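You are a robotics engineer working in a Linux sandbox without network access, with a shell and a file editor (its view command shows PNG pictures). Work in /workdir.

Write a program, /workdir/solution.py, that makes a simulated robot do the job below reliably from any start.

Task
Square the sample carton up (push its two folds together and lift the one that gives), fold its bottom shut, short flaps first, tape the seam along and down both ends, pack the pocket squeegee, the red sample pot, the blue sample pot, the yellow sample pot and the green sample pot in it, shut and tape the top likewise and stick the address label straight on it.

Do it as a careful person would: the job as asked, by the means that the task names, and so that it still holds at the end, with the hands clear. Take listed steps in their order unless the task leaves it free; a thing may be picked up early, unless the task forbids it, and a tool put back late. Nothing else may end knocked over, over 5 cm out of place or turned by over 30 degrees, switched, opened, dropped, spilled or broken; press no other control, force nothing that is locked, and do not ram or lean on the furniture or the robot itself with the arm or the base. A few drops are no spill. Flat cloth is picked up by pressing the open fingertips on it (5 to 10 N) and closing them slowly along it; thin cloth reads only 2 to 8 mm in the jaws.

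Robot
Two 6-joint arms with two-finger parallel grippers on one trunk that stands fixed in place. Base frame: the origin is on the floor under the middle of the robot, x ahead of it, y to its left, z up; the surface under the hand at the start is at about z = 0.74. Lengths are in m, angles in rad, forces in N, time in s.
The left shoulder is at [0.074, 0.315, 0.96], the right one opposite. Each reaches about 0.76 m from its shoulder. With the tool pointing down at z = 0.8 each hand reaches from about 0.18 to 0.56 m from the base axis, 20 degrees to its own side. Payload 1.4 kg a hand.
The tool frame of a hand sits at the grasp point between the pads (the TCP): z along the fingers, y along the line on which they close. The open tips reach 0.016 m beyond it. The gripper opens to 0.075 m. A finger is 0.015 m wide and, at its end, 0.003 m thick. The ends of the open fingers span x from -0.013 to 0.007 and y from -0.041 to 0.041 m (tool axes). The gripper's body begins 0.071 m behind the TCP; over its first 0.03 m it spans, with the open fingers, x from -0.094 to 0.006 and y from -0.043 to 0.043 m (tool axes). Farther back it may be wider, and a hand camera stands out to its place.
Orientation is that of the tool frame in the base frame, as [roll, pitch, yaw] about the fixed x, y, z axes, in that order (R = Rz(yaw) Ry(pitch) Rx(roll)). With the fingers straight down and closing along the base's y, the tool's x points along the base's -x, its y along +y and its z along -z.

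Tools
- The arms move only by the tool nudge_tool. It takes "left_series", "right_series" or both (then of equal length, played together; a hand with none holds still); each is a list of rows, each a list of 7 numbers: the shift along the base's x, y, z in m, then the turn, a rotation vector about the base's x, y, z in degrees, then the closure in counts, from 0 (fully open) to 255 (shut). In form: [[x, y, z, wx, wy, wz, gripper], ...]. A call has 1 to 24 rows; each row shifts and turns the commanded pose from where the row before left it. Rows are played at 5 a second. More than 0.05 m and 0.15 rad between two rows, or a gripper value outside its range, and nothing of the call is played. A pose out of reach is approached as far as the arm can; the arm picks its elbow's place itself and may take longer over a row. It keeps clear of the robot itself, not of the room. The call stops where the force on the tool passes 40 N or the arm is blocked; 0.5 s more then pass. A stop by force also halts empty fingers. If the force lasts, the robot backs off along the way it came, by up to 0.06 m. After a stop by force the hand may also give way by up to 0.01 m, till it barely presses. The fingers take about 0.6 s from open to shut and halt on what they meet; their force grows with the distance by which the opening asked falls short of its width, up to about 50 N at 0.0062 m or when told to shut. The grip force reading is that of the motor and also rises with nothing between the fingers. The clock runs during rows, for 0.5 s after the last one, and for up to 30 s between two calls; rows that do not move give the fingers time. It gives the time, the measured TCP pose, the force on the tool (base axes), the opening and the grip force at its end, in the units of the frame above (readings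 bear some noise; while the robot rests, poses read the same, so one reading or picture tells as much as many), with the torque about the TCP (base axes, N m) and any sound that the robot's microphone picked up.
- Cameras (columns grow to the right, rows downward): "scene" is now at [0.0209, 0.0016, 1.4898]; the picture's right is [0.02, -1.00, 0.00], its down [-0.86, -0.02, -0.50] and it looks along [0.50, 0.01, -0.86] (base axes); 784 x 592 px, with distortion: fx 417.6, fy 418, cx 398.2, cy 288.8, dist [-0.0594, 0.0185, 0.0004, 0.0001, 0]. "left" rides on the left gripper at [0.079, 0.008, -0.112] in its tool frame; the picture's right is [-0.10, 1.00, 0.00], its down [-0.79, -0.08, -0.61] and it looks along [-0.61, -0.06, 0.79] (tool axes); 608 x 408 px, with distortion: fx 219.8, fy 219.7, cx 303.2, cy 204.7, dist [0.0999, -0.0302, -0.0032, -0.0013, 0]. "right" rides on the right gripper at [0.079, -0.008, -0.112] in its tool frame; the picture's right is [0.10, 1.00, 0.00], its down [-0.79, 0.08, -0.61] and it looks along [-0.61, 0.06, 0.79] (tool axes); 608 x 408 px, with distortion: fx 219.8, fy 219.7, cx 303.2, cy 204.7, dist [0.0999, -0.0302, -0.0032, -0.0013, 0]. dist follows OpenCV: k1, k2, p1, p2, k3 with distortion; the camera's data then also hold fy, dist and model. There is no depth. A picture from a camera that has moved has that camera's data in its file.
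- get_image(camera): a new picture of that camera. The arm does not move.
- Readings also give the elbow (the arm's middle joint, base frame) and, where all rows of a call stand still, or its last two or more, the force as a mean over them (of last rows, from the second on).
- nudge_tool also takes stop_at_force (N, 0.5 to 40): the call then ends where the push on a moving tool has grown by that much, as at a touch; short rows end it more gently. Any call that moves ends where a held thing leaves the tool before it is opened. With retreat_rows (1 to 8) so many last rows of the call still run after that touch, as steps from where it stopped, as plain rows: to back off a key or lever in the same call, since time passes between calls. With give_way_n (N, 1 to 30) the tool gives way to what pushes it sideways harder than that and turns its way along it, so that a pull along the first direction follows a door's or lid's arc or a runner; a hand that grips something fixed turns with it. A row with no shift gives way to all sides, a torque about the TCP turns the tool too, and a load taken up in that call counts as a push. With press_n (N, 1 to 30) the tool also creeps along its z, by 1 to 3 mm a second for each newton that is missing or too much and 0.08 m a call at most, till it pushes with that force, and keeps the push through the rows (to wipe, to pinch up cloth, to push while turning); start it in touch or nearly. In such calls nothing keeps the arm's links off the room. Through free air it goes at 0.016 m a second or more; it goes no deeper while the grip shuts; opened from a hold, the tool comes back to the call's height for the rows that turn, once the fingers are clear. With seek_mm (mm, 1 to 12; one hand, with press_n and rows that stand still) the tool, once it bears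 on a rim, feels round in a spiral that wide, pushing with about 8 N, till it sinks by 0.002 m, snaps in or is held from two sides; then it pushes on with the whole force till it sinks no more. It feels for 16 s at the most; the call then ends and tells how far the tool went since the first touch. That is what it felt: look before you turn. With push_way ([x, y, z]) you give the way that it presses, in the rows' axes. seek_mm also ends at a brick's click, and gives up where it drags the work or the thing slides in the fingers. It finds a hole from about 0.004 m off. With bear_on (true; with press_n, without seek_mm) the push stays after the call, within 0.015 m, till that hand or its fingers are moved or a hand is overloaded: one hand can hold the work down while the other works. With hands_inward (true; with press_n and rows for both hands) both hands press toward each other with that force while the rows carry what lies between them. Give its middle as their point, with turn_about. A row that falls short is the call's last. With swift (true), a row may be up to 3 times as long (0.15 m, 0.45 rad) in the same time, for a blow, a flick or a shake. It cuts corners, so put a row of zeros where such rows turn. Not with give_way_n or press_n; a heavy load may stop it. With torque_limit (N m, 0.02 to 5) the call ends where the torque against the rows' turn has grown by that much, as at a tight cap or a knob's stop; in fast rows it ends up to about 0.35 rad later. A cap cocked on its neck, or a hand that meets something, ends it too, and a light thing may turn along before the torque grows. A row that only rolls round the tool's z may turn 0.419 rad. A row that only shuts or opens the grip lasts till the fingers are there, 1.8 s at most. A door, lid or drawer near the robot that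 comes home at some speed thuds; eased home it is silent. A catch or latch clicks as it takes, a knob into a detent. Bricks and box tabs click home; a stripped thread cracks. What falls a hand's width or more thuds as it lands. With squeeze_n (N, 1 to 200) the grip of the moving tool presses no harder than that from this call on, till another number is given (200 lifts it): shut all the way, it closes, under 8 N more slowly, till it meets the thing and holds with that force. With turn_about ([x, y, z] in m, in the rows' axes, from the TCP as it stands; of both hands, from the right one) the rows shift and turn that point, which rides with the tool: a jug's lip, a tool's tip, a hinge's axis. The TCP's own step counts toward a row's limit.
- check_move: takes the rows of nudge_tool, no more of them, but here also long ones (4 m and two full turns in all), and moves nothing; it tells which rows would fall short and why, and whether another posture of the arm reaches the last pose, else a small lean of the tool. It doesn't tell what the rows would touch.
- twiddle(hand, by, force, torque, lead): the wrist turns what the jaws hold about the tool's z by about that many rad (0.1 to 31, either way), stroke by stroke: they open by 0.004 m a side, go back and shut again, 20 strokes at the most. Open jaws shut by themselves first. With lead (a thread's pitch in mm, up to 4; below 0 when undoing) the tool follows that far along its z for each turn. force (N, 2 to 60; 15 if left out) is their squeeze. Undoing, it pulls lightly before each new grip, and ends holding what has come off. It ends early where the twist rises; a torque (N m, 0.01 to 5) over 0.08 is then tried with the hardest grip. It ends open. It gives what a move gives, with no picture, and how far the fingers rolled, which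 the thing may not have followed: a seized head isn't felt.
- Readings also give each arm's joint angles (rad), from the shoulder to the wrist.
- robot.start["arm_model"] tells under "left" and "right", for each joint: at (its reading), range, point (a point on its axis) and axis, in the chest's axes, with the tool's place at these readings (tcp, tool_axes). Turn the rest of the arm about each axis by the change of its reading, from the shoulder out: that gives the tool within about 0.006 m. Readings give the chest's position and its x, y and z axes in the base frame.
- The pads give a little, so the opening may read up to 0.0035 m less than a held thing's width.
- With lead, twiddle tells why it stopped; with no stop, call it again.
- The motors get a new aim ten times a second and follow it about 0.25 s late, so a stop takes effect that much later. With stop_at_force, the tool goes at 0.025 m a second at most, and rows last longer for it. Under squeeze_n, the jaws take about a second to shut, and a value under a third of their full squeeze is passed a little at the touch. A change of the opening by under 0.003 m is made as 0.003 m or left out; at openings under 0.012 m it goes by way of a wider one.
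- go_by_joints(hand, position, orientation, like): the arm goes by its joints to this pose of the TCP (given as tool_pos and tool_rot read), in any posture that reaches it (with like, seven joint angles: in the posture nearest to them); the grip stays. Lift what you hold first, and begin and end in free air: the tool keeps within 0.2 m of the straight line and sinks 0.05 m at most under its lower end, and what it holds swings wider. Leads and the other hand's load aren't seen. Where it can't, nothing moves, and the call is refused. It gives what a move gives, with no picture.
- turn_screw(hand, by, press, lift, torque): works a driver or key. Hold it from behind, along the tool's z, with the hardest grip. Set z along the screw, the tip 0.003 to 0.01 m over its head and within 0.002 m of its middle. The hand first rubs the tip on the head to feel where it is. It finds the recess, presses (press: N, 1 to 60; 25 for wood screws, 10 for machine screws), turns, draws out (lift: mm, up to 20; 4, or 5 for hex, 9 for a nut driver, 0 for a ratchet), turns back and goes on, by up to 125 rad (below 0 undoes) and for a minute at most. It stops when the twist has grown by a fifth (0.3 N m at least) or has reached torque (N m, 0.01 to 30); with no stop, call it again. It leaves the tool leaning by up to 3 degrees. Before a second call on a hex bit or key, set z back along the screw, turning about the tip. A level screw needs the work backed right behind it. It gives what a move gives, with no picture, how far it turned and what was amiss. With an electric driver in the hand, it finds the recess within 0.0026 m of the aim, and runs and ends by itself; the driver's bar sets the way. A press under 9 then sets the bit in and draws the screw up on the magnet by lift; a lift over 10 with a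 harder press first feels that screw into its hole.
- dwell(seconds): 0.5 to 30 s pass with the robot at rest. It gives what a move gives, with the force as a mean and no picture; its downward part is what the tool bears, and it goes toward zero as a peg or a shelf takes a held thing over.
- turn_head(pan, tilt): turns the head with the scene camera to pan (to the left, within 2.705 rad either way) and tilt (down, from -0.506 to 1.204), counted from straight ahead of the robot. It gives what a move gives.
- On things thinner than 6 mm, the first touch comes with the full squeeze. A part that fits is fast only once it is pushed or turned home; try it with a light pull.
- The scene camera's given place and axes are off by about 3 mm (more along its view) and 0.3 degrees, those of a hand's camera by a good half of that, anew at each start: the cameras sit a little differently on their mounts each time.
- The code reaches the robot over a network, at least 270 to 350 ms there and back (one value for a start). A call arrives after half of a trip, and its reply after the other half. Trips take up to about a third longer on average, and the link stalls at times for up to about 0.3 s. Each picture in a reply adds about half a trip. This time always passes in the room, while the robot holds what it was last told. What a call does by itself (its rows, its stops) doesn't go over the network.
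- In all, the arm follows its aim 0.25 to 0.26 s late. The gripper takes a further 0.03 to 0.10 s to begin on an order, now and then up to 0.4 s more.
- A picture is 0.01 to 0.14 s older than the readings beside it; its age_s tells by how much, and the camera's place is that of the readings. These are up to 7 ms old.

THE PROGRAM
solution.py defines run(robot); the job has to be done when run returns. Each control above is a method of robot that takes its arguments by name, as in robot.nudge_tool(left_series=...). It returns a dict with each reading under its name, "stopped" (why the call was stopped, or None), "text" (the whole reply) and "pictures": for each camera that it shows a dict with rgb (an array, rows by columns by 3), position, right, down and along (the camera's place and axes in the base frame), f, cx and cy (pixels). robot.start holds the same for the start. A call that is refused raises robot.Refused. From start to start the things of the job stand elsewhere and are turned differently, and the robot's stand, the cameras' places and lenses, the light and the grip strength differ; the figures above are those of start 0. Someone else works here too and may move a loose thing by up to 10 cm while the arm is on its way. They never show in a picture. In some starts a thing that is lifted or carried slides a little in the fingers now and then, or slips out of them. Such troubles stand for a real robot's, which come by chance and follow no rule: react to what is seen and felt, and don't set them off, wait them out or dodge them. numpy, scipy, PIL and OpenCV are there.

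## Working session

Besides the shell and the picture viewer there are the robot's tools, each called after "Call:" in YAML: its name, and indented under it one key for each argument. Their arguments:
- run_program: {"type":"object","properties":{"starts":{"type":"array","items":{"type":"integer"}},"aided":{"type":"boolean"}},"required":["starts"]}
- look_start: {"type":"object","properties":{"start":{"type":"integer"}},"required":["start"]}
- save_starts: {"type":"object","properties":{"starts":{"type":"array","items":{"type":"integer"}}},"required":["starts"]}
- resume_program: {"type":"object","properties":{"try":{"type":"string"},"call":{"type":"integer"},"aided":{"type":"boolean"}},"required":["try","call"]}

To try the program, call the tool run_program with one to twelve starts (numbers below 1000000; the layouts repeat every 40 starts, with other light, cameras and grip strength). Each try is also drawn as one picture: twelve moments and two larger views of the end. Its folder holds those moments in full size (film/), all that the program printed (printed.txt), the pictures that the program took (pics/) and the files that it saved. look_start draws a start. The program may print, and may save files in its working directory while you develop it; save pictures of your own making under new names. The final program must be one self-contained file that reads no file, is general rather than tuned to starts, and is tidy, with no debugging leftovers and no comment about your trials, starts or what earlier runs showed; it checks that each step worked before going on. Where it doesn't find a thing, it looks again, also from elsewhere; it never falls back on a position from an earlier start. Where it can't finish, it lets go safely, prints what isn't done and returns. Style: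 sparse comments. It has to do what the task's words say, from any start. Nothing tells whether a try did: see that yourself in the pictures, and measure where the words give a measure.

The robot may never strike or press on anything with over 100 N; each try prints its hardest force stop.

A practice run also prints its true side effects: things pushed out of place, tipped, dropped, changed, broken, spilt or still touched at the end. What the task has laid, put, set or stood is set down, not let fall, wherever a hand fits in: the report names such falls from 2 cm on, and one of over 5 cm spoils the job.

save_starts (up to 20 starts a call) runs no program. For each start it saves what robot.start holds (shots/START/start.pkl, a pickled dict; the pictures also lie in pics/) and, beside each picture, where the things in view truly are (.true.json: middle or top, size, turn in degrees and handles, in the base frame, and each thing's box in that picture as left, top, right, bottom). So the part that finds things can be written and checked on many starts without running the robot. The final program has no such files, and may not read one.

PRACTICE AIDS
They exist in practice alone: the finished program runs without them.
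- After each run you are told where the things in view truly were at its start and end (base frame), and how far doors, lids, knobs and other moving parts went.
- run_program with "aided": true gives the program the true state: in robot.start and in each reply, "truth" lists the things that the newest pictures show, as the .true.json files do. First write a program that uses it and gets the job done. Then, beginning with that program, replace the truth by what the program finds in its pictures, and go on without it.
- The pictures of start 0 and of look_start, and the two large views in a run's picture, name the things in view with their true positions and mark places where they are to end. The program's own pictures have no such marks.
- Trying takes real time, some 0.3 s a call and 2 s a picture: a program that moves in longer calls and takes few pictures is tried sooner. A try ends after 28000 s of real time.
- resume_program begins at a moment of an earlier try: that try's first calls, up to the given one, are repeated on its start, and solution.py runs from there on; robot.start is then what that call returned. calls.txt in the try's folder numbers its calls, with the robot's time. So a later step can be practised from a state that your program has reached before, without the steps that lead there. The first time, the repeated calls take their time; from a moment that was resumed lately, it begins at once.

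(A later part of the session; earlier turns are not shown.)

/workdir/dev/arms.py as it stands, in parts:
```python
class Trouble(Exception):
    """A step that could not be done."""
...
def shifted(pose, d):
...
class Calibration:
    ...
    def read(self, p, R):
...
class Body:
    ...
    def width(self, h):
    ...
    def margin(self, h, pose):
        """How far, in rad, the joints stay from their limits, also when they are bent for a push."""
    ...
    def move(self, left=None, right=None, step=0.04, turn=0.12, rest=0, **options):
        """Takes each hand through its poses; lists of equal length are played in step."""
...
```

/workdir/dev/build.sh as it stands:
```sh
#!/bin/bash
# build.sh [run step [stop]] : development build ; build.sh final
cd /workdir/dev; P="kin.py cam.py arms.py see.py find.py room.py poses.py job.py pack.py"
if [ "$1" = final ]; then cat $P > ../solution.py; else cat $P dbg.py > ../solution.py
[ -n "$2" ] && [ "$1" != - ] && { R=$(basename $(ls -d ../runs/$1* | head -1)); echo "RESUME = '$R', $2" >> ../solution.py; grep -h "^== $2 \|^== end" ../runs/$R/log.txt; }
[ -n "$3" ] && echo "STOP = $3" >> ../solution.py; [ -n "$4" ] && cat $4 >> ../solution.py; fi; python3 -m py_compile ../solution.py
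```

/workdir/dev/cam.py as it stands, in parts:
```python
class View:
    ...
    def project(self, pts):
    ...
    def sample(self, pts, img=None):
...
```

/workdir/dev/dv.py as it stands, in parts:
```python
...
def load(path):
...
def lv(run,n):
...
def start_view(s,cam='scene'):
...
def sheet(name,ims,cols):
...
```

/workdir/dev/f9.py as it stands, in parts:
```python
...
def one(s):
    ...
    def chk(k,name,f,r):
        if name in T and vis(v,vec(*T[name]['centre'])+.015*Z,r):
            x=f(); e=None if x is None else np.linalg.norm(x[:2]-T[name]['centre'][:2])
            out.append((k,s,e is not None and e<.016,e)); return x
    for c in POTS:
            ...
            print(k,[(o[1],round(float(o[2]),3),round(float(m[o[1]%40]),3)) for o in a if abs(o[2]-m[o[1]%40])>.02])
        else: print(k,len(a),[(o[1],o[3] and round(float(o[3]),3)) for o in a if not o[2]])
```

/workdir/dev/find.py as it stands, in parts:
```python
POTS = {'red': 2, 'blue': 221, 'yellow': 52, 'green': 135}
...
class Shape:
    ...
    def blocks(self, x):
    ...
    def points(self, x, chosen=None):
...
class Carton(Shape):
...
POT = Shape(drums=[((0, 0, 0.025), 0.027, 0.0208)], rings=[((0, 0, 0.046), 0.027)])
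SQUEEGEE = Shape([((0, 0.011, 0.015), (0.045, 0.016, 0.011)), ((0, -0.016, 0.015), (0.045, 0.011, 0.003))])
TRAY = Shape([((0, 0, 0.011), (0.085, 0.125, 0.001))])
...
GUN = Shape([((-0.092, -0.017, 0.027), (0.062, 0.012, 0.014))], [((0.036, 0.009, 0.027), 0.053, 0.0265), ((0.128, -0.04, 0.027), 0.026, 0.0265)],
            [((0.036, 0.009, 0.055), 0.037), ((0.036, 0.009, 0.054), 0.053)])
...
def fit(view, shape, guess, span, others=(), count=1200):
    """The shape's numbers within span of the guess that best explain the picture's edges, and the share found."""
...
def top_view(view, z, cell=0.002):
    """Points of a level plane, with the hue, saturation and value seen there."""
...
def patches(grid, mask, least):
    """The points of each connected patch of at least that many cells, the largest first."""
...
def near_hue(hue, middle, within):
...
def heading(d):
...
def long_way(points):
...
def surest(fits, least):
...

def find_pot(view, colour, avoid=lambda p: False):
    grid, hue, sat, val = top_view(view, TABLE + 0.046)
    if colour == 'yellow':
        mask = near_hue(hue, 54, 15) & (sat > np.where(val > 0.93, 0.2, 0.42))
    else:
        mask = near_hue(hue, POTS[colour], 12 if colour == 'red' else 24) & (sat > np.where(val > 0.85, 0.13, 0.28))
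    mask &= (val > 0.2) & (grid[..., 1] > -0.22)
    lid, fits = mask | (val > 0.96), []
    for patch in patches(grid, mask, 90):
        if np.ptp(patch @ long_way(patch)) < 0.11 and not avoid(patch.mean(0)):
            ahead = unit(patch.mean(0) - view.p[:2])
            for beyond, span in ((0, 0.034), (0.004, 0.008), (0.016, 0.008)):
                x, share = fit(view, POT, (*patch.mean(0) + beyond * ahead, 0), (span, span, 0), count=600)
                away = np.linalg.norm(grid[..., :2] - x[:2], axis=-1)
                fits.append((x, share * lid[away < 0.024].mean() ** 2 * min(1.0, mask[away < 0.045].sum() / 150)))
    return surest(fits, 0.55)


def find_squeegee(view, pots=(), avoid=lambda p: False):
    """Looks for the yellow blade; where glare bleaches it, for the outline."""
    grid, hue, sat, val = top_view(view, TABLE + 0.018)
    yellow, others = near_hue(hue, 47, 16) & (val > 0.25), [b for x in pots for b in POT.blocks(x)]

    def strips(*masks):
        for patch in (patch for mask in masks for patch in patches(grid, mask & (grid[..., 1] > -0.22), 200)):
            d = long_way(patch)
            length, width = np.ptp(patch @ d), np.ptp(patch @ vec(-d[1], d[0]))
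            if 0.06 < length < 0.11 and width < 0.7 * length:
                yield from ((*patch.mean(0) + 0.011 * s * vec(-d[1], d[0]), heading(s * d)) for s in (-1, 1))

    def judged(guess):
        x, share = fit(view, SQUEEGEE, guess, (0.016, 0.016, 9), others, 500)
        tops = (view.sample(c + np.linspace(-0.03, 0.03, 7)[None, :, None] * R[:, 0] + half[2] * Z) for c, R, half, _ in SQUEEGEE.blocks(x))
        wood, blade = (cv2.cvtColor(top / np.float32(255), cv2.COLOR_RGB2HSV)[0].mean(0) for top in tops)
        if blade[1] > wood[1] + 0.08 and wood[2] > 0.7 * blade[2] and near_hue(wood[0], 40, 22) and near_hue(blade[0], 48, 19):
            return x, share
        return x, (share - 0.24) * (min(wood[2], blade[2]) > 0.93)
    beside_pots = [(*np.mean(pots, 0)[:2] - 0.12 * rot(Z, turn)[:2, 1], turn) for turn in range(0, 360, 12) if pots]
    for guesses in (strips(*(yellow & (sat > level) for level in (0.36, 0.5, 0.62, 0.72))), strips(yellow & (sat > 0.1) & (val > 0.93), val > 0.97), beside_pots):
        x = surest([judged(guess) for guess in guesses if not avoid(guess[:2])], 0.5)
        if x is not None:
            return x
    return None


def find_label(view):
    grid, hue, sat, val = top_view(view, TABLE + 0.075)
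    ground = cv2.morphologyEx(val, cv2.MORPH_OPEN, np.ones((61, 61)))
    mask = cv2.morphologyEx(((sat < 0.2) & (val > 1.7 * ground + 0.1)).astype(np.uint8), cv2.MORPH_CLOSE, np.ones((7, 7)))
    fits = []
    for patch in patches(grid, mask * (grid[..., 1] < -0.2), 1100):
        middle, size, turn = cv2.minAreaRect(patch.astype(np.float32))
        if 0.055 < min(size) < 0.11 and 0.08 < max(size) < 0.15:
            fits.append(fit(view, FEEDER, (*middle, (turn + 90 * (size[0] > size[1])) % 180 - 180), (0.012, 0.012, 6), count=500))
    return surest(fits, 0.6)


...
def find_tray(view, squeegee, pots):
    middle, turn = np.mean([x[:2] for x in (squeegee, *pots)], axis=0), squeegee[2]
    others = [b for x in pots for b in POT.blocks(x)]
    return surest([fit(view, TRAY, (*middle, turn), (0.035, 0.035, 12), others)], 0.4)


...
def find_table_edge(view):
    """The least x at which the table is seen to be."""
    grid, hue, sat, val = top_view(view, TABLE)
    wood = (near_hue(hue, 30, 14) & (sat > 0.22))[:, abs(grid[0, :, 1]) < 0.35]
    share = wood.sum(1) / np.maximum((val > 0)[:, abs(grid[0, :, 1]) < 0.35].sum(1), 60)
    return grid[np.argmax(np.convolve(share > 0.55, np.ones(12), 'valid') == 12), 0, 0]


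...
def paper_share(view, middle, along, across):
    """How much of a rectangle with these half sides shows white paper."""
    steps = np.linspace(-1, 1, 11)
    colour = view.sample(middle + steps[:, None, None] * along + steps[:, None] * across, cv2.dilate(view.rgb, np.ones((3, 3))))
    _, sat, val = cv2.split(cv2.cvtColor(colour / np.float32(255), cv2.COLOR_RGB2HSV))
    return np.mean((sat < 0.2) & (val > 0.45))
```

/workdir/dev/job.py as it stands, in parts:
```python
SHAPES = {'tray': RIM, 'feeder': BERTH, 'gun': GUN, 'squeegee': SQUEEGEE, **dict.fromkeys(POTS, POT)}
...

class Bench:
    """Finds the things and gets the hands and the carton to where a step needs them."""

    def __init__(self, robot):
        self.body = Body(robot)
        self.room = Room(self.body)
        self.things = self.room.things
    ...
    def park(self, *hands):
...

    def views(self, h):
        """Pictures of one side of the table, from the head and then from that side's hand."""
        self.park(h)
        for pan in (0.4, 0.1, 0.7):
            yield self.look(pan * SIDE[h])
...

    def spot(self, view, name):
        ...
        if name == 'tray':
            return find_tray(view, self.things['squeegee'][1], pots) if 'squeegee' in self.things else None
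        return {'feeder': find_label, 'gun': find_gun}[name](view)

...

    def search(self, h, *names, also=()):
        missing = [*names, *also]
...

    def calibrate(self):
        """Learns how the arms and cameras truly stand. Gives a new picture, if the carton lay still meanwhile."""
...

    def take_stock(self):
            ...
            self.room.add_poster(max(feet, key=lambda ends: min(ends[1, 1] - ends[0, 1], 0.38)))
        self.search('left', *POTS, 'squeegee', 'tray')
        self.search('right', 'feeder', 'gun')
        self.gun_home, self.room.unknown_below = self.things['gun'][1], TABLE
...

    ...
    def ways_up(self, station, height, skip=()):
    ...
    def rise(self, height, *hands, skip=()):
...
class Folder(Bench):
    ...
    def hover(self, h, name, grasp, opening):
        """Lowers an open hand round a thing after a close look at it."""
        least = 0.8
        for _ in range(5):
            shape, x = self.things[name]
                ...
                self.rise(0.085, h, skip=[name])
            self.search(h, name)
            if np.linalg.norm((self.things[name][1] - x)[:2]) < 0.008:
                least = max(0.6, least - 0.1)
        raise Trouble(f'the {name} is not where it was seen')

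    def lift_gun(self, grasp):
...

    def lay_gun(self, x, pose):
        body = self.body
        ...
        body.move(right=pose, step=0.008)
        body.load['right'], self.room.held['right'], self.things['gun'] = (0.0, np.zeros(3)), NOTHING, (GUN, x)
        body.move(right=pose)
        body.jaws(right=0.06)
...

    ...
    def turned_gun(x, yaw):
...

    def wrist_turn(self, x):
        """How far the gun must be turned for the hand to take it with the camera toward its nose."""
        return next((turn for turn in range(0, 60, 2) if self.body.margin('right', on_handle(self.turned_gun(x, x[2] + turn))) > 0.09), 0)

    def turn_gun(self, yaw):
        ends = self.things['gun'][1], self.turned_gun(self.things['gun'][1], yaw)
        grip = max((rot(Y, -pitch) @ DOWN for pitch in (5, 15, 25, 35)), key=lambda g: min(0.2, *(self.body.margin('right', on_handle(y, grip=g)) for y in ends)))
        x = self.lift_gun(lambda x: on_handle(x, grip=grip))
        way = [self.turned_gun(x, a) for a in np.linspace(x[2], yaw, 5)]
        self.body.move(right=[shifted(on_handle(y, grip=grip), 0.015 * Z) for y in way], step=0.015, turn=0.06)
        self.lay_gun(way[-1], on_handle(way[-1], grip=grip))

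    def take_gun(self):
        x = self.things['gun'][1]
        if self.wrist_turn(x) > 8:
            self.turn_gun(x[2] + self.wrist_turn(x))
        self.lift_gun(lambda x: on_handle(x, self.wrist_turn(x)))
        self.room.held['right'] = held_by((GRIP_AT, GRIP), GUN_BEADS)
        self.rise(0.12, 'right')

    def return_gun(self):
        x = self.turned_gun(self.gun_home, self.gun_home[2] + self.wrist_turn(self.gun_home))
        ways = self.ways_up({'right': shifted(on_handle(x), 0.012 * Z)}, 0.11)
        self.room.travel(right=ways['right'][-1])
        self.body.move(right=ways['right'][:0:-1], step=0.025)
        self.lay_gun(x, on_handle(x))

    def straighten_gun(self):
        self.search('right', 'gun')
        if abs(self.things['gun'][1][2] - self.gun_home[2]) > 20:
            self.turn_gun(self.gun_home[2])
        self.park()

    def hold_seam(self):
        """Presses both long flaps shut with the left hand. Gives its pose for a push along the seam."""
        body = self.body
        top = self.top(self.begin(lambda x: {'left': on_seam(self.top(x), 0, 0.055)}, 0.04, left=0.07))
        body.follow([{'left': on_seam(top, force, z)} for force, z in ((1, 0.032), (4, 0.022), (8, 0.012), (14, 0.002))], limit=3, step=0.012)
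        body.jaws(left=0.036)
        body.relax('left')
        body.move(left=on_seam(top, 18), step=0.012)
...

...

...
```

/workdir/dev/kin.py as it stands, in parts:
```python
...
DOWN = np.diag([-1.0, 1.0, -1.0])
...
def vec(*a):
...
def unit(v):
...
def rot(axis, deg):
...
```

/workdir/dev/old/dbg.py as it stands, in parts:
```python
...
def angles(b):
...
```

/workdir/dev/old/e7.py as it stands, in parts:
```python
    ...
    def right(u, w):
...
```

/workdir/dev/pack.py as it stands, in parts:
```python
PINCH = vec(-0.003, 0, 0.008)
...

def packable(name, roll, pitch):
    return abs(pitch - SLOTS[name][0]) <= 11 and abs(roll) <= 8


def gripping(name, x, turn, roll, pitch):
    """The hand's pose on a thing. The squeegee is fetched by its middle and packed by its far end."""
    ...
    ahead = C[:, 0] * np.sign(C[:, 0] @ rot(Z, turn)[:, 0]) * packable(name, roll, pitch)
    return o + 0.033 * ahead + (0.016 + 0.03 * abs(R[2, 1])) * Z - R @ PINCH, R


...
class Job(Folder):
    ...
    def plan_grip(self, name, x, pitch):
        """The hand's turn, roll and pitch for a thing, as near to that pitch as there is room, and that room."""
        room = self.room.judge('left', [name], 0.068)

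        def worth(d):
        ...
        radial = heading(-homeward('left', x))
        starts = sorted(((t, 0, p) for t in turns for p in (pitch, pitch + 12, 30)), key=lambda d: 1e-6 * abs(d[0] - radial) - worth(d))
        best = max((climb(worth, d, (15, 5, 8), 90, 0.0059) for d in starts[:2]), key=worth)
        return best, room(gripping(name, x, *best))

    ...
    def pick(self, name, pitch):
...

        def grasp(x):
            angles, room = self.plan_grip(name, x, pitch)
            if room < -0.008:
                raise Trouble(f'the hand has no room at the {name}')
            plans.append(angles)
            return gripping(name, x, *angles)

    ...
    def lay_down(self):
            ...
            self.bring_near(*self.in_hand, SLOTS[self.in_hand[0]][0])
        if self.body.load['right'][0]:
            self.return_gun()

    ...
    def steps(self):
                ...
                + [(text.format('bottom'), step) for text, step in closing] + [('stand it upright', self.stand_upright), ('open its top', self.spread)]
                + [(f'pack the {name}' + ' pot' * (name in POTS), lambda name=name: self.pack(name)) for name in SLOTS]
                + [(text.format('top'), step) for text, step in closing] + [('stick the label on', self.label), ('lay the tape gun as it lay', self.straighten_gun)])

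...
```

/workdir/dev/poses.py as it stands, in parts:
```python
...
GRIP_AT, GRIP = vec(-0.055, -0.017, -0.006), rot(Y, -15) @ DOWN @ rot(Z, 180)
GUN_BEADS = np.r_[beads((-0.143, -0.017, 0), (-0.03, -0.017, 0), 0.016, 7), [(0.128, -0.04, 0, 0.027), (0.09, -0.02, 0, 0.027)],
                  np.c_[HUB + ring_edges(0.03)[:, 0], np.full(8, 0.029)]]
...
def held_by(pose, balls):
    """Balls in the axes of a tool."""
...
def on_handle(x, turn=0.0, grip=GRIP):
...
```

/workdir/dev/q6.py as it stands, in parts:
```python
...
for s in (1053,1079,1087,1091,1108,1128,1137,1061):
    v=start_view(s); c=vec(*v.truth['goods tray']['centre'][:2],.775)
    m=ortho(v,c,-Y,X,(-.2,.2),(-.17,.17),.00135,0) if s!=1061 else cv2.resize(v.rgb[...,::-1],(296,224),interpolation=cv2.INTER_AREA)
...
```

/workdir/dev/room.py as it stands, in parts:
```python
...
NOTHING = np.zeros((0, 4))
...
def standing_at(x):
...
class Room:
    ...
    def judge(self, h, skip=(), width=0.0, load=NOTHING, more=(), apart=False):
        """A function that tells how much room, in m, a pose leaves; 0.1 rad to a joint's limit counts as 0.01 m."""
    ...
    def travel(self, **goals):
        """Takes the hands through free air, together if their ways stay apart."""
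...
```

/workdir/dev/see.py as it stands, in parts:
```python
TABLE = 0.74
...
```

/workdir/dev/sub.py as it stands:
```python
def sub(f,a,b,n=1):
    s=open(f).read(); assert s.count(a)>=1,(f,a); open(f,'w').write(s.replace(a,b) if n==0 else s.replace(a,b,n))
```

View /workdir/pics/b.png

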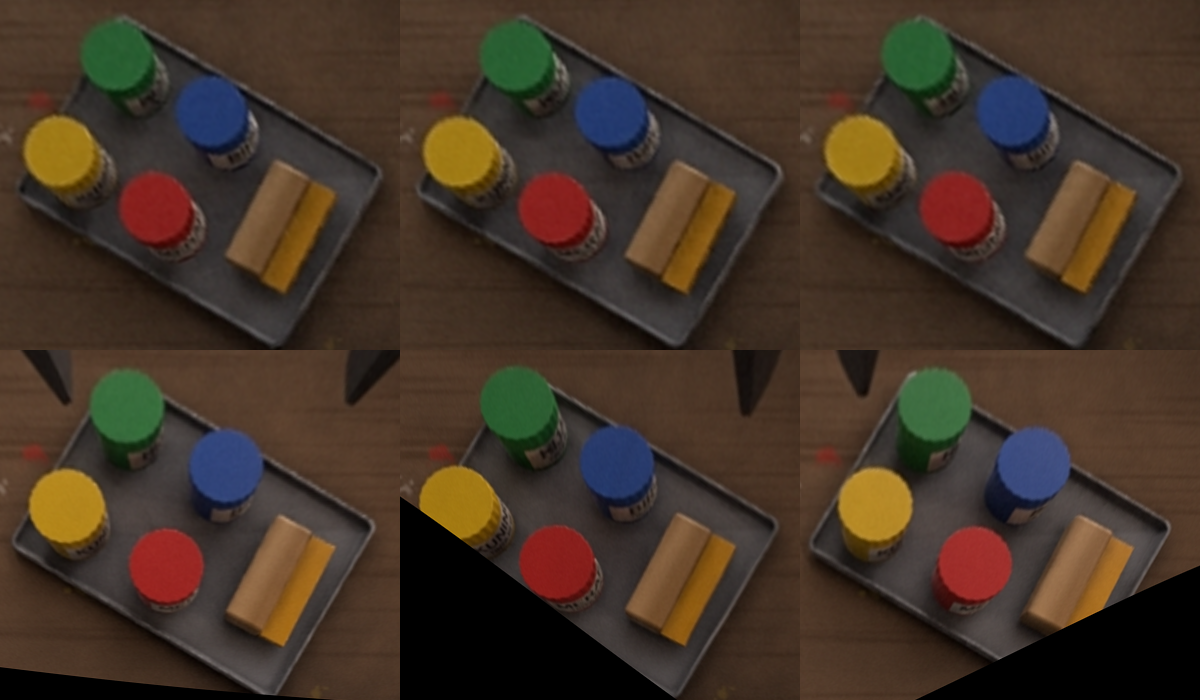

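```bash
cd /workdir/dev; sed -i "s/v.truth\['goods tray'\]/v.truth.get('goods tray',v.truth.get('yellow sample pot',{'centre':(0,0)}))/" q6.py; ./r q6.py
```

```text
1053 left cam yellow False
1079 left cam yellow False
1087 left cam yellow 0.009
1091 left cam yellow False
1108 left cam yellow 0.023
1128 left cam yellow False
1137 left cam yellow False
1061 left cam yellow False
1039 table 27.0 0.34 0.33 pic 0.3058823529411765
1047 table 30.0 0.44 0.33 pic 0.30980392156862746
1051 table 30.0 0.47 0.43 pic 0.29411764705882354
1024 table 33.0 0.41 0.38 pic 0.2784313725490196
1049 table 28.0 0.45 0.36 pic 0.3215686274509804
1061 table 46.0 0.23 0.53 pic 0.35294117647058826
1053 table 35.0 0.29 0.66 pic 0.4235294117647059
5 table 34.0 0.39 0.34 pic 0.32941176470588235
```

View /workdir/pics/b.png

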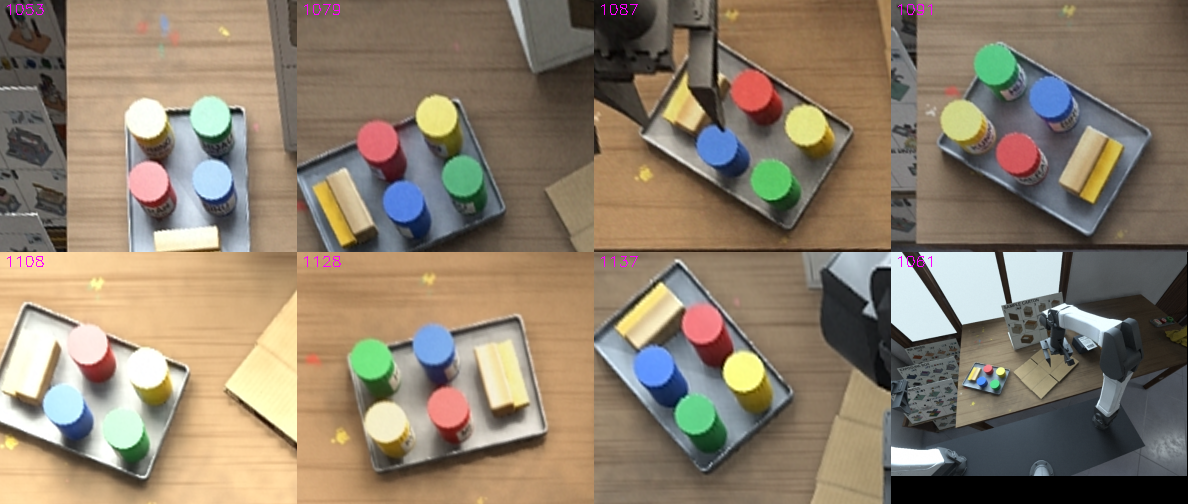

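```bash
cd /workdir/dev; for d in ../runs/080_* ../runs/083_*; do grep -h "paper" $d/log.txt 2>/dev/null | awk '{printf "%s ", $2}'; echo -n "| "; done; echo; cat > q7.py <<'E'
from sub import sub
import re
s=open('find.py').read()
a=s.index('def find_pot('); b=s.index('def find_squeegee(')
s=s[:a]+'''def find_pot(view, colour, avoid=lambda p: False):
    """Fits a pot to each patch of its colour, be that the lid or, where glare bleaches the lid, the side."""
    grid, hue, sat, val = top_view(view, TABLE + 0.046)
    within = {'red': 12, 'yellow': 13}.get(colour, 24)
    tinted = near_hue(hue, POTS[colour], within) & (val > 0.2) & (grid[..., 1] > -0.22)
    lid = near_hue(hue, POTS[colour], within + 4) & (sat > 0.12) | (val > 0.96)
    tried, fits = [], []
    for patch in (patch for level in (0.45, 0.28, 0.14) for patch in patches(grid, tinted & (sat > level), 40)):
        middle = patch.mean(0)
        if np.ptp(patch @ long_way(patch)) > 0.11 or avoid(middle) or any(np.linalg.norm(middle - m) < 0.003 for m in tried):
            continue
        tried.append(middle)
        for beyond, span in ((0, 0.034), (0.004, 0.008), (0.016, 0.008), (0.034, 0.012)):
            x, share = fit(view, POT, (*middle + beyond * unit(middle - view.p[:2]), 0), (span, span, 0), count=600)
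            fits.append((x, share * lid[np.linalg.norm(grid[..., :2] - x[:2], axis=-1) < 0.024].mean()))
    return surest(fits, 0.62)


'''+s[b:]
open('find.py','w').write(s)
sub('find.py','''    for guesses in (strips(*(yellow & (sat > level) for level in (0.36, 0.5, 0.62, 0.72))), strips(yellow & (sat > 0.1) & (val > 0.93), val > 0.97), beside_pots):
        x = surest([judged(guess) for guess in guesses if not avoid(guess[:2])], 0.5)
        if x is not None:
            return x
    return None
''','''    blades = strips(*(yellow & (sat > level) for level in (0.36, 0.5, 0.62, 0.72)))
    fits = []
    for guesses in (blades, strips(yellow & (sat > 0.1) & (val > 0.93), val > 0.97), beside_pots):
        if surest(fits, 0.8) is None:
            fits += [judged(guess) for guess in guesses if not avoid(guess[:2])]
    return surest(fits, 0.55)
''')
sub('find.py','''    wood = (near_hue(hue, 30, 14) & (sat > 0.22))[:, abs(grid[0, :, 1]) < 0.35]
''','''    brown = near_hue(hue, 35, 25) & (sat > 0.1) & (abs(grid[..., 0] - 0.35) < 0.1)
    wood = (near_hue(hue, np.median(hue[brown]), 16) & (sat > 0.5 * np.median(sat[brown])))[:, abs(grid[0, :, 1]) < 0.35]
''')
E
python3 q7.py; grep -n "^POTS" *.py; sed -i "s/'yellow': [0-9]*/'yellow': 56/" find.py; time ./r f9.py
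```

```text
1.00 1.00 1.00 | | 0.98 1.00 1.00 | 0.97 1.00 0.93 | | 0.98 1.00 1.00 | | 0.95 1.00 1.00 | 0.96 1.00 1.00 | 0.98 1.00 1.00 | 0.99 1.00 1.00 | 1.00 1.00 1.00 | 0.93 1.00 1.00 | | 0.00 0.08 0.00 1.00 1.00 | | 1.00 1.00 1.00 | 1.00 1.00 1.00 | 0.99 1.00 1.00 | 0.99 1.00 1.00 | | | 
final_081.py:631:POTS = {'red': 2, 'blue': 221, 'yellow': 52, 'green': 135}
find.py:3:POTS = {'red': 2, 'blue': 221, 'yellow': 52, 'green': 135}
red 141 []
blue 131 [(25, 0.117)]
yellow 163 [(2, 0.155), (5, 0.408), (7, 0.163), (9, 0.451), (10, 0.166), (13, 0.261), (15, 0.461), (18, 0.331), (23, 0.082), (29, 0.083), (31, 0.084), (35, 0.158), (37, 0.155), (1003, 0.085), (1005, 0.143), (1024, 0.081), (1027, 0.356), (1035, 0.154), (1040, 0.511), (1043, 0.086), (1045, 0.144), (1055, 0.458), (1057, 0.093), (1059, 0.088), (1069, 0.087), (1072, 0.38), (1080, 0.443), (1082, 0.159), (1085, 0.145), (1086, 0.092), (1087, 0.091), (1096, 0.087), (1097, 0.154), (1098, 0.077), (1099, 0.437), (1104, 0.084), (1108, 0.386), (1111, 0.086), (1114, 0.083), (1117, 0.086), (1124, 0.432), (1125, 0.148), (1134, 0.304), (1136, 0.085), (1138, 0.334), (1139, 0.088)]
green 154 []
squeegee 133 [(1078, 0.017), (1085, 0.017), (1108, 0.053), (1117, 0.044), (1137, 0.171)]
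paper right 60 sat [(1040, 0.39), (0, 0.38), (1080, 0.34), (1049, 0.19), (1120, 0.13), (1095, 0.12), (1134, 0.11)] val [(1120, 0.24), (1080, 0.29), (1040, 0.31), (0, 0.38), (1016, 0.57), (1055, 0.57), (1029, 0.59)]
edge []
label 45 [(1118, 0.017)]
paper scene 45 sat [(1049, 0.12), (1032, 0.1), (1134, 0.09), (37, 0.09), (1018, 0.09), (1131, 0.09), (1088, 0.08)] val [(1039, 0.41), (1047, 0.45), (1051, 0.48), (1024, 0.49), (1032, 0.49), (1113, 0.5), (1049, 0.5)]
tray 21 [(13, 0.048), (1134, 0.042)]<string>:259: RuntimeWarning: Mean of empty slice.
numpy/_core/_methods.py:144: RuntimeWarning: invalid value encountered in scalar divide
  ret = ret.dtype.type(ret / rcount)
<string>:259: RuntimeWarning: Mean of empty slice.
numpy/_core/_methods.py:144: RuntimeWarning: invalid value encountered in scalar divide
  ret = ret.dtype.type(ret / rcount)

real	9m27.087s
user	17m32.845s
sys	0m3.563s
```

```bash
cd /workdir/dev; grep -l "paper 0.08" ../runs/083_*/log.txt; grep -n "^POT \?=\|^POT,\|^POT_BEADS" find.py poses.py | cut -c1-200; cat > q7.py <<'E'
s=open('find.py').read()
a=s.index('def find_pot('); b=s.index('def find_squeegee(')
s=s[:a]+'''def colour_at(view, points):
    """Hue, saturation and value at a list of points."""
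    return cv2.cvtColor(view.sample(points[None]) / np.float32(255), cv2.COLOR_RGB2HSV)[0].T


def find_pot(view, colour, avoid=lambda p: False):
    """Fits a pot to each patch of its colour, be that the lid or, where glare bleaches the lid, the side."""
    def coloured(x):
        o, towards = vec(x[0], x[1], TABLE), heading(view.p[:2] - x[:2])
        lid = [o + rot(Z, turn) @ vec(r, 0, 0.046) for r in (0.009, 0.02) for turn in range(0, 360, 45)]
        side = [o + rot(Z, towards + turn) @ vec(0.027, 0, z) for z in (0.03, 0.036) for turn in (-45, -15, 15, 45)]
        hue, sat, _ = colour_at(view, np.array(lid + side))
        own, foreign = near_hue(hue, middle, within) & (sat > 0.2), ~near_hue(hue, middle, within + 4) & (sat > 0.25)
        return min(1.0, 0.5 + 2 * own.mean()) * (1 - 0.7 * foreign.mean())
    grid, hue, sat, val = top_view(view, TABLE + 0.046)
    (middle, within), fits = POTS[colour], []
    tinted = near_hue(hue, middle, within) & (val > 0.2) & (grid[..., 1] > -0.22)
    for patch in (patch for level in (0.42, 0.25, 0.13) for patch in patches(grid, tinted & (sat > level), 50)):
        if np.ptp(patch @ long_way(patch)) < 0.11 and not avoid(patch.mean(0)) and surest(fits, 0.9) is None:
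            ahead = unit(patch.mean(0) - view.p[:2])
            for beyond, span in ((0, 0.034), (0.004, 0.008), (0.016, 0.008), (0.034, 0.012)):
                x, share = fit(view, POT, (*patch.mean(0) + beyond * ahead, 0), (span, span, 0), count=600)
                fits.append((x, share * coloured(x)))
    return surest(fits, 0.62)


'''+s[b:]
s=s.replace("POTS = {'red': 2, 'blue': 221, 'yellow': 56, 'green': 135}","POTS = {'red': (2, 12), 'blue': (221, 24), 'yellow': (56, 14), 'green': (135, 24)}")
open('find.py','w').write(s)
E
python3 q7.py; grep -n "POTS\[" see.py find.py room.py poses.py job.py pack.py dbg.py | cut -c1-80; time ./r f9.py | grep -v "^paper"
```

```text
../runs/083_start90/log.txt
find.py:96:POT = Shape(drums=[((0, 0, 0.025), 0.027, 0.0208)], rings=[((0, 0, 0.046), 0.027)])
poses.py:14:POT_BEADS = np.c_[np.concatenate([ring_edges(0.024).reshape(-1, 3)[::3] + z * Z for z in (0.007, 0.043)]), np.full(32, 0.003)]
find.py:260:    (middle, within), fits = POTS[colour], []
red 141 [(1108, 0.043)]
blue 131 []
yellow 163 [(1053, 0.161)]
green 154 []
squeegee 133 [(1078, 0.017), (1108, 0.089), (1137, 0.171)]
edge []
label 45 [(1118, 0.017)]
tray 21 []
real	2m0.777s
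user	3m46.771s
sys	0m5.815s
```

```bash
cd /workdir/dev; grep -n -B2 -A1 "paper 0.0" ../runs/083_start90/log.txt | cut -c1-110 | head -8; cat > q8.py <<'E'
from dv import *
import dv
np.set_printoptions(precision=2)
old=dv.surest
def sp(fits,least):
    if least<.7: print('   best',[(f[0].round(3).tolist(),round(float(f[1]),2)) for f in sorted(fits,key=lambda f:-f[1])[:2]])
    return old(fits,least)
dv.surest=sp
for s,n in ((1053,'yellow'),(1108,'red'),(1108,'squeegee'),(1137,'squeegee')):
    v=start_view(s); t=v.truth[n+' sample pot' if n in POTS else 'pocket squeegee']
    x,share=fit(v,SHAPES[n],(*t['centre'][:2],t['yaw']),(.012,.012,4))
    print(s,n,t['centre'],t['yaw'],x,round(share,2))
    if n in POTS: print(colour_at(v,np.array([(*x[:2],.786)])).T); find_pot(v,n)
    else:
        print([colour_at(v,c+np.linspace(-.03,.03,7)[:,None]*R[:,0]+half[2]*Z).mean(1) for c,R,half,_ in SQUEEGEE.blocks(x)])
        find_squeegee(v,[vec(*v.truth[c+' sample pot']['centre'][:2],0) for c in POTS])
ims=[]
for f in sorted(glob.glob('../runs/083_start90/v/*right.pkl'))[-3:-1]:
    v=lv('083_start90',int(f.split('/')[-1][:4])); o,C=standing_at(v.things['feeder'][1]); m=v.rgb[...,::-1].copy()
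    for a in (-1,1):
        for b in (-1,1): cv2.circle(m,tuple(v.project(o+.075*Z+a*.04*C[:,1]+b*.022*C[:,0]).astype(int).tolist()),3,(0,255,0),-1)
    print(colour_at(v,o+.075*Z+np.linspace(-.03,.03,4)[:,None]*C[:,1]+.03*C[:,0]),np.median(v.rgb.max(2))/255); ims.append(m[::2,::2])
sheet('b',ims,2)
E
./r q8.py
```

```text
117-  arranged [409 -60 -91.6] need 40 stand 15 clamp 60
118-  search feeder [635 -347 -90.6] err [1 3 -0.6]
119:  paper 0.00
120-  search feeder [636 -347 -90.6] err [2 3 -0.6]
121:  paper 0.08
122-  search feeder [635 -347 -90.6] err [1 3 -0.6]
123:  paper 0.00
124-  #943 look bt=90 bw=91 Ft=90 lt=91 lw=89 rt=90
1053 yellow [0.556, 0.249, 0.765] -82.0 [  0.56   0.25 -83.24] 1.0
[[72.    0.02  1.  ]]
   best [([0.4, 0.21, 0.0], 0.73), ([0.365, 0.208, 0.0], 0.69)]
1108 red [0.502, 0.263, 0.765] 146.0 [  0.51   0.26 149.95] 0.88
[[15.    0.09  1.  ]]
   best [([0.463, 0.244, 0.0], 0.97), ([0.462, 0.243, 0.0], 0.96)]
1108 squeegee [0.491, 0.352, 0.755] 161.0 [  0.5    0.35 162.62] 0.79
[array([77.14,  0.  ,  1.  ], dtype=float32), array([60.83,  0.06,  1.  ], dtype=float32)]
   best [([0.515, 0.174, 50.482], 0.67), ([0.549, 0.27, 102.408], 0.61)]
1137 squeegee [0.69, 0.42, 0.755] 134.0 [  0.69   0.41 134.03] 0.9
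[array([42.74,  0.25,  0.93], dtype=float32), array([49.22,  0.48,  0.99], dtype=float32)]
   best [([0.597, 0.276, -138.841], 0.98), ([0.69, 0.413, 134.532], 0.96)]
[[260.   300.   320.   330.  ]
 [  0.03   0.01   0.03   0.02]
 [  0.38   0.38   0.37   0.31]] 0.15294117647058825
[[240.     0.     0.   300.  ]
 [  0.03   0.01   0.01   0.01]
 [  0.39   0.39   0.39   0.34]] 0.1568627450980392
```

View /workdir/pics/b.png

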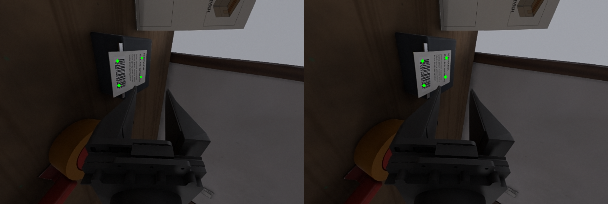

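```bash
cd /workdir/dev; cat > q9.py <<'E'
from sub import sub
sub('find.py',"    return surest(fits, 0.62)\n","    return fits\n")
sub('find.py',"    return surest(fits, 0.55)\n","    return fits\n")
s=open('find.py').read(); s=s.replace("    return surest(fits, 0.6)\n","    return fits\n"); open('find.py','w').write(s)
sub('find.py',"""    return surest([fit(view, TRAY, (*middle, turn), (0.035, 0.035, 12), others)], 0.4)
""","""    x, share = fit(view, TRAY, (*middle, turn), (0.035, 0.035, 12), others)
    return [(x, share + 0.15)]
""")
sub('find.py',"""        tops = (view.sample(c + np.linspace(-0.03, 0.03, 7)[None, :, None] * R[:, 0] + half[2] * Z) for c, R, half, _ in SQUEEGEE.blocks(x))
        wood, blade = (cv2.cvtColor(top / np.float32(255), cv2.COLOR_RGB2HSV)[0].mean(0) for top in tops)
""","""        share -= 0.2 * any(np.linalg.norm((x - pot)[:2]) < 0.04 for pot in pots)
        tops = (c + np.outer(np.linspace(-0.03, 0.03, 7), R[:, 0]) + half[2] * Z for c, R, half, _ in SQUEEGEE.blocks(x))
        wood, blade = (colour_at(view, top).mean(1) for top in tops)
""")
sub('find.py',"(sat < 0.2) & (val > 0.45))","(sat < 0.21) & (val > min(0.45, 1.2 * np.median(view.rgb.max(2)) / 255)))")
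s=open('job.py').read()
a=s.index('    def search(self'); b=s.index('    def calibrate(')
s=s[:a]+'''    def search(self, h, *names, also=(), by_hand=False):
        """Looks from place to place until the things are seen clearly, or else takes their best sightings."""
        fits = {name: [] for name in (*names, *also)}

        def settle(name, least):
            if surest(fits[name], least) is not None:
                self.things[name] = SHAPES[name], surest(fits.pop(name), least)
        for view in self.views(h, by_hand):
            for name in list(fits):
                fits[name] += self.spot(view, name)
                settle(name, 0.78)
            if not set(fits) & set(names):
                return
        for name in set(fits) & set(names):
            settle(name, 0.56)
            if name in fits:
                raise Trouble(f'the {called(name)} was not found')

'''+s[b:]
a=s.index('    def wrist_turn(self'); b=s.index('    def hold_seam(')
s=s[:a]+'''    def wrist_turn(self, x):
        """How far the gun must be turned for the hand to take it with the camera toward its nose."""
        return next((turn for turn in range(0, 60, 2) if self.body.margin('right', on_handle(self.turned_gun(x, x[2] + turn))) > 0.09), 60)

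    def gun_at_hand(self):
        return self.turned_gun(self.gun_home, self.gun_home[2] + self.wrist_turn(self.gun_home))

    def shift_gun(self, goal):
        """Moves the gun just over the table. The hand leans sideways if it does not reach the handle otherwise."""
        def hold(x, pitch, lean):
            return shifted(on_handle(x, grip=rot(X, lean) @ rot(Y, -pitch) @ DOWN), 0.0005 * abs(lean) * Z)

        def worth(angles):
            poses = hold(self.things['gun'][1], *angles), hold(goal, angles[0], 0)
            return min(0.2, *(self.body.margin('right', pose) for pose in poses)) - 0.003 * abs(angles[1])

        def best():
            return max(product((5, 15, 25, 35), range(-32, 33, 4)), key=worth)
        plans = []
        x = self.lift_gun(lambda x: plans.append(best()) or hold(x, *plans[-1]))
        pitch, lean = plans[-1]
        way = [hold(x + share * (goal - x), pitch, (1 - share) * lean) for share in np.linspace(0, 1, 5)]
        self.body.move(right=[shifted(pose, 0.015 * Z) for pose in way], step=0.015, turn=0.06)
        self.lay_gun(goal, way[-1])

    def has_gun(self):
        if 'gun' not in self.things and self.body.width('right') < 0.012:
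            self.leave_gun(self.gun_home)
        return 'gun' not in self.things

    def take_gun(self):
        self.search('right', 'gun')
        if self.wrist_turn(self.things['gun'][1]) > 8:
            self.shift_gun(self.gun_at_hand())

        def grasp(x):
            if self.wrist_turn(x) > 16:
                raise Trouble('the tape gun does not lie at hand')
            return on_handle(x, self.wrist_turn(x))
        self.lift_gun(grasp)
        self.room.held['right'] = held_by((GRIP_AT, GRIP), GUN_BEADS)
        self.rise(0.12, 'right')

    def return_gun(self):
        x = self.gun_at_hand()
        ways = self.ways_up({'right': shifted(on_handle(x), 0.012 * Z)}, 0.11)
        self.room.travel(right=ways['right'][-1])
        self.body.move(right=ways['right'][:0:-1], step=0.025)
        self.lay_gun(x, on_handle(x))

    def straighten_gun(self):
        self.search('right', 'gun')
        if (abs(self.things['gun'][1] - self.gun_home) > (0.03, 0.03, 20)).any():
            self.shift_gun(self.gun_home)
        self.park()

'''+s[b:]
open('job.py','w').write(s)
sub('job.py','''        def best():
            return max(product((5, 15, 25, 35), range(-32, 33, 4)), key=worth)
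        plans = []
        x = self.lift_gun(lambda x: plans.append(best()) or hold(x, *plans[-1]))
''','''        def grasp(x):
            plans.append(max(product((5, 15, 25, 35), range(-32, 33, 4)), key=lambda angles: worth(x, *angles)))
            return hold(x, *plans[-1])
        plans = []
        x = self.lift_gun(grasp)
''')
sub('job.py','''        def worth(angles):
            poses = hold(self.things['gun'][1], *angles), hold(goal, angles[0], 0)
            return min(0.2, *(self.body.margin('right', pose) for pose in poses)) - 0.003 * abs(angles[1])
''','''        def worth(x, pitch, lean):
            return min(0.2, *(self.body.margin('right', pose) for pose in (hold(x, pitch, lean), hold(goal, pitch, 0)))) - 0.003 * abs(lean)
''')
sub('job.py','''        body.load['right'], self.room.held['right'], self.things['gun'] = (0.0, np.zeros(3)), NOTHING, (GUN, x)
''','''        self.leave_gun(x)
''')
sub('job.py','''    def lay_gun(self, x, pose):''','''    def leave_gun(self, x):
        self.body.load['right'], self.room.held['right'], self.things['gun'] = (0.0, np.zeros(3)), NOTHING, (GUN, x)

    def lay_gun(self, x, pose):''')
sub('pack.py',"        if self.body.load['right'][0]:\n","        if self.gun_home is not None and self.has_gun():\n")
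sub('job.py',"    def views(self, h):","    def views(self, h, by_hand):")
sub('job.py',"        for pan in (0.4, 0.1, 0.7):","        for pan in () if by_hand else (0.4, 0.1, 0.7):")
sub('job.py',"if 'squeegee' in self.things else None","if 'squeegee' in self.things else []")
sub('job.py',"pots) if 'squeegee' in self.things else []","pots)")
sub('job.py',"""        self.search('left', *POTS, 'squeegee', 'tray')
""","""        self.search('left', *POTS, 'squeegee')
        self.search('left', 'tray')
""")
sub('job.py',"""        least = 0.8
        for _ in range(5):""","""        least = 0.8
        for count in range(5):""")
sub('job.py',"            self.search(h, name)\n","            self.search(h, name, by_hand=count % 2)\n")
sub('job.py',"f'the {name} is not where","f'the {called(name)} is not where")
sub('job.py','''

class Bench:''','''

def called(name):
    return name + ' pot' * (name in POTS)


class Bench:''')
sub('pack.py',"(f'pack the {name}' + ' pot' * (name in POTS),","(f'pack the {called(name)}',")
s=open('pack.py').read(); s=s.replace("{name}","{called(name)}"); open('pack.py','w').write(s)
# squeegee grip
sub('pack.py',"def packable(name, roll, pitch):","def packable(name, roll, pitch, *_):")
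sub('pack.py',"def gripping(name, x, turn, roll, pitch):","def gripping(name, x, turn, roll, pitch, aside=0.0):")
sub('pack.py',"    return o + 0.033 * ahead + (0.016 + 0.03 * abs(R[2, 1])) * Z - R @ PINCH, R","    height = 0.0155 + 0.03 * abs(R[2, 1]) + 0.004 * abs(R[2, 0])\n    return o + 0.033 * ahead + aside * C[:, 1] + height * Z - R @ PINCH, R")
sub('pack.py','''        """The hand's turn, roll and pitch for a thing, as near to that pitch as there is room, and that room."""
        room = self.room.judge('left', [name], 0.068)
''','''        """The hand's turn, roll, pitch and sideways shift for a thing, as near to that pitch as there is room, and that room."""
        room = self.room.judge('left', [name] * (name in POTS), 0.068)
''')
sub('pack.py',"((t, 0, p) for t in turns","((t, 0, p, 0) for t in turns")
sub('pack.py',"(15, 5, 8), 90, 0.0059)","(15, 5, 8, 0.003), 140, 0.0059)")
E
python3 q9.py; ./build.sh - 0 99; sed -i 's/x=f(); e=/F=f(); x=surest(F,.56); sc=max([q[1] for q in F],default=0); e=/; s/e<.016,e))/e<.019,e,sc))/' f9.py; sed -i "s/for o in a if not o\[2\]\])/for o in a if not o[2]],np.percentile([o[4] for o in a if o[2]],(0,2,5,10,50)).round(2),[round(float(o[4]),2) for o in a if not o[2]])/" f9.py; ./r f9.py | grep -v "^paper"; sed -n 1,30p p1.py
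```

```text
red 141 [(1108, 0.043)] [0.94 0.96 0.98 0.99 1.  ] [0.97]
blue 131 [] [0.94 0.97 0.99 0.99 1.  ] []
yellow 163 [(1053, 0.161)] [0.82 0.85 0.88 0.91 1.  ] [0.73]
green 154 [] [0.76 0.92 0.96 0.98 1.  ] []
squeegee 133 [(1108, 0.089)] [0.61 0.81 0.89 0.92 0.96] [0.69]
edge []
label 45 [] [0.88 0.89 0.89 0.9  0.92] []
tray 21 [] [1.13 1.13 1.13 1.13 1.15] []
from dv import *
from lay import layout
F4=pickle.load(open('f4.pkl','rb'))
class FakeRobot:
    Refused=Exception
    start={f'{h}_{k}':v for h in SIDE for k,v in (('tool_pos',PARK[h][0]),('tool_rot',Rotation.from_matrix(PARK[h][1]).as_euler('xyz')),('gripper_width',0.))}
def world(s):
    T=layout(s); j=Job(FakeRobot()); X_=lambda k:vec(*T[k]['centre'][:2],T[k]['yaw'])
    po,e,fl=F4[s]; q=X_('pocket squeegee'); L=X_('address label')
    j.things['squeegee']=SQUEEGEE,q; j.things['feeder']=BERTH,L
    j.things['tray']=RIM,vec(*q[:2]+.078*rot(Z,q[2]-3)[:2,1],q[2]-3)
    for c in POTS:
        if c+' sample pot' in T: j.things[c]=POT,X_(c+' sample pot')
    j.things['gun']=GUN,X_('red tape gun') if 'red tape gun' in T else vec(L[0]-.1,L[1]-.165,5); j.gun_home=j.things['gun'][1]
    c=X_('sample carton') if 'sample carton' in T else fl[0]*(1,1,57.3)
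    j.things['carton']=Carton(0),flat_carton(c/(1,1,57.3)); j.room.edge=e
    if po is None or po[1,1]-po[0,1]<.39: x=e+.41 if e>.22 else min(L[0]+.1,.6); po=np.array([[x,c[1]-.29],[x,c[1]+.13]])
    j.room.add_poster(po); j.foot=po.mean(0)
    return j
if __name__=='__main__':
  for s in map(int,sys.argv[1:]) if sys.argv[1:] else range(40):
    j=world(s); out=f'{s:2d} e{j.room.edge*1000:.0f} p{j.foot[0]*1000:.0f}'; t0=time.time()
    j.carry=j.slide=lambda spot:j.expect(spot)
    def stage(tag,need,usual):
        global out
        j.arrange(need,usual,tag!="pk"); x=j.carton
        out+=f' |{tag} {x[0]*1000:.0f},{x[1]*1000:.0f},{x[2]:.0f}:{min(need(x),j.standing_room(j.roll,x,tag!="pk"),j.clamp_room(j.roll,x)[0] if x[3]>45 else 1)*1000:.0f}'
    stage('sq',j.squaring_room,(.38,-.12,-95))
    j.expect((.41,-.06,-90),90,90); stage('tp',j.taping_room,TAPING)
    j.expect((.41,-.06,-90),270,90); stage('pk',j.packing_room,(.38,-.025,-76)); stage('tp',j.taping_room,TAPING)
```

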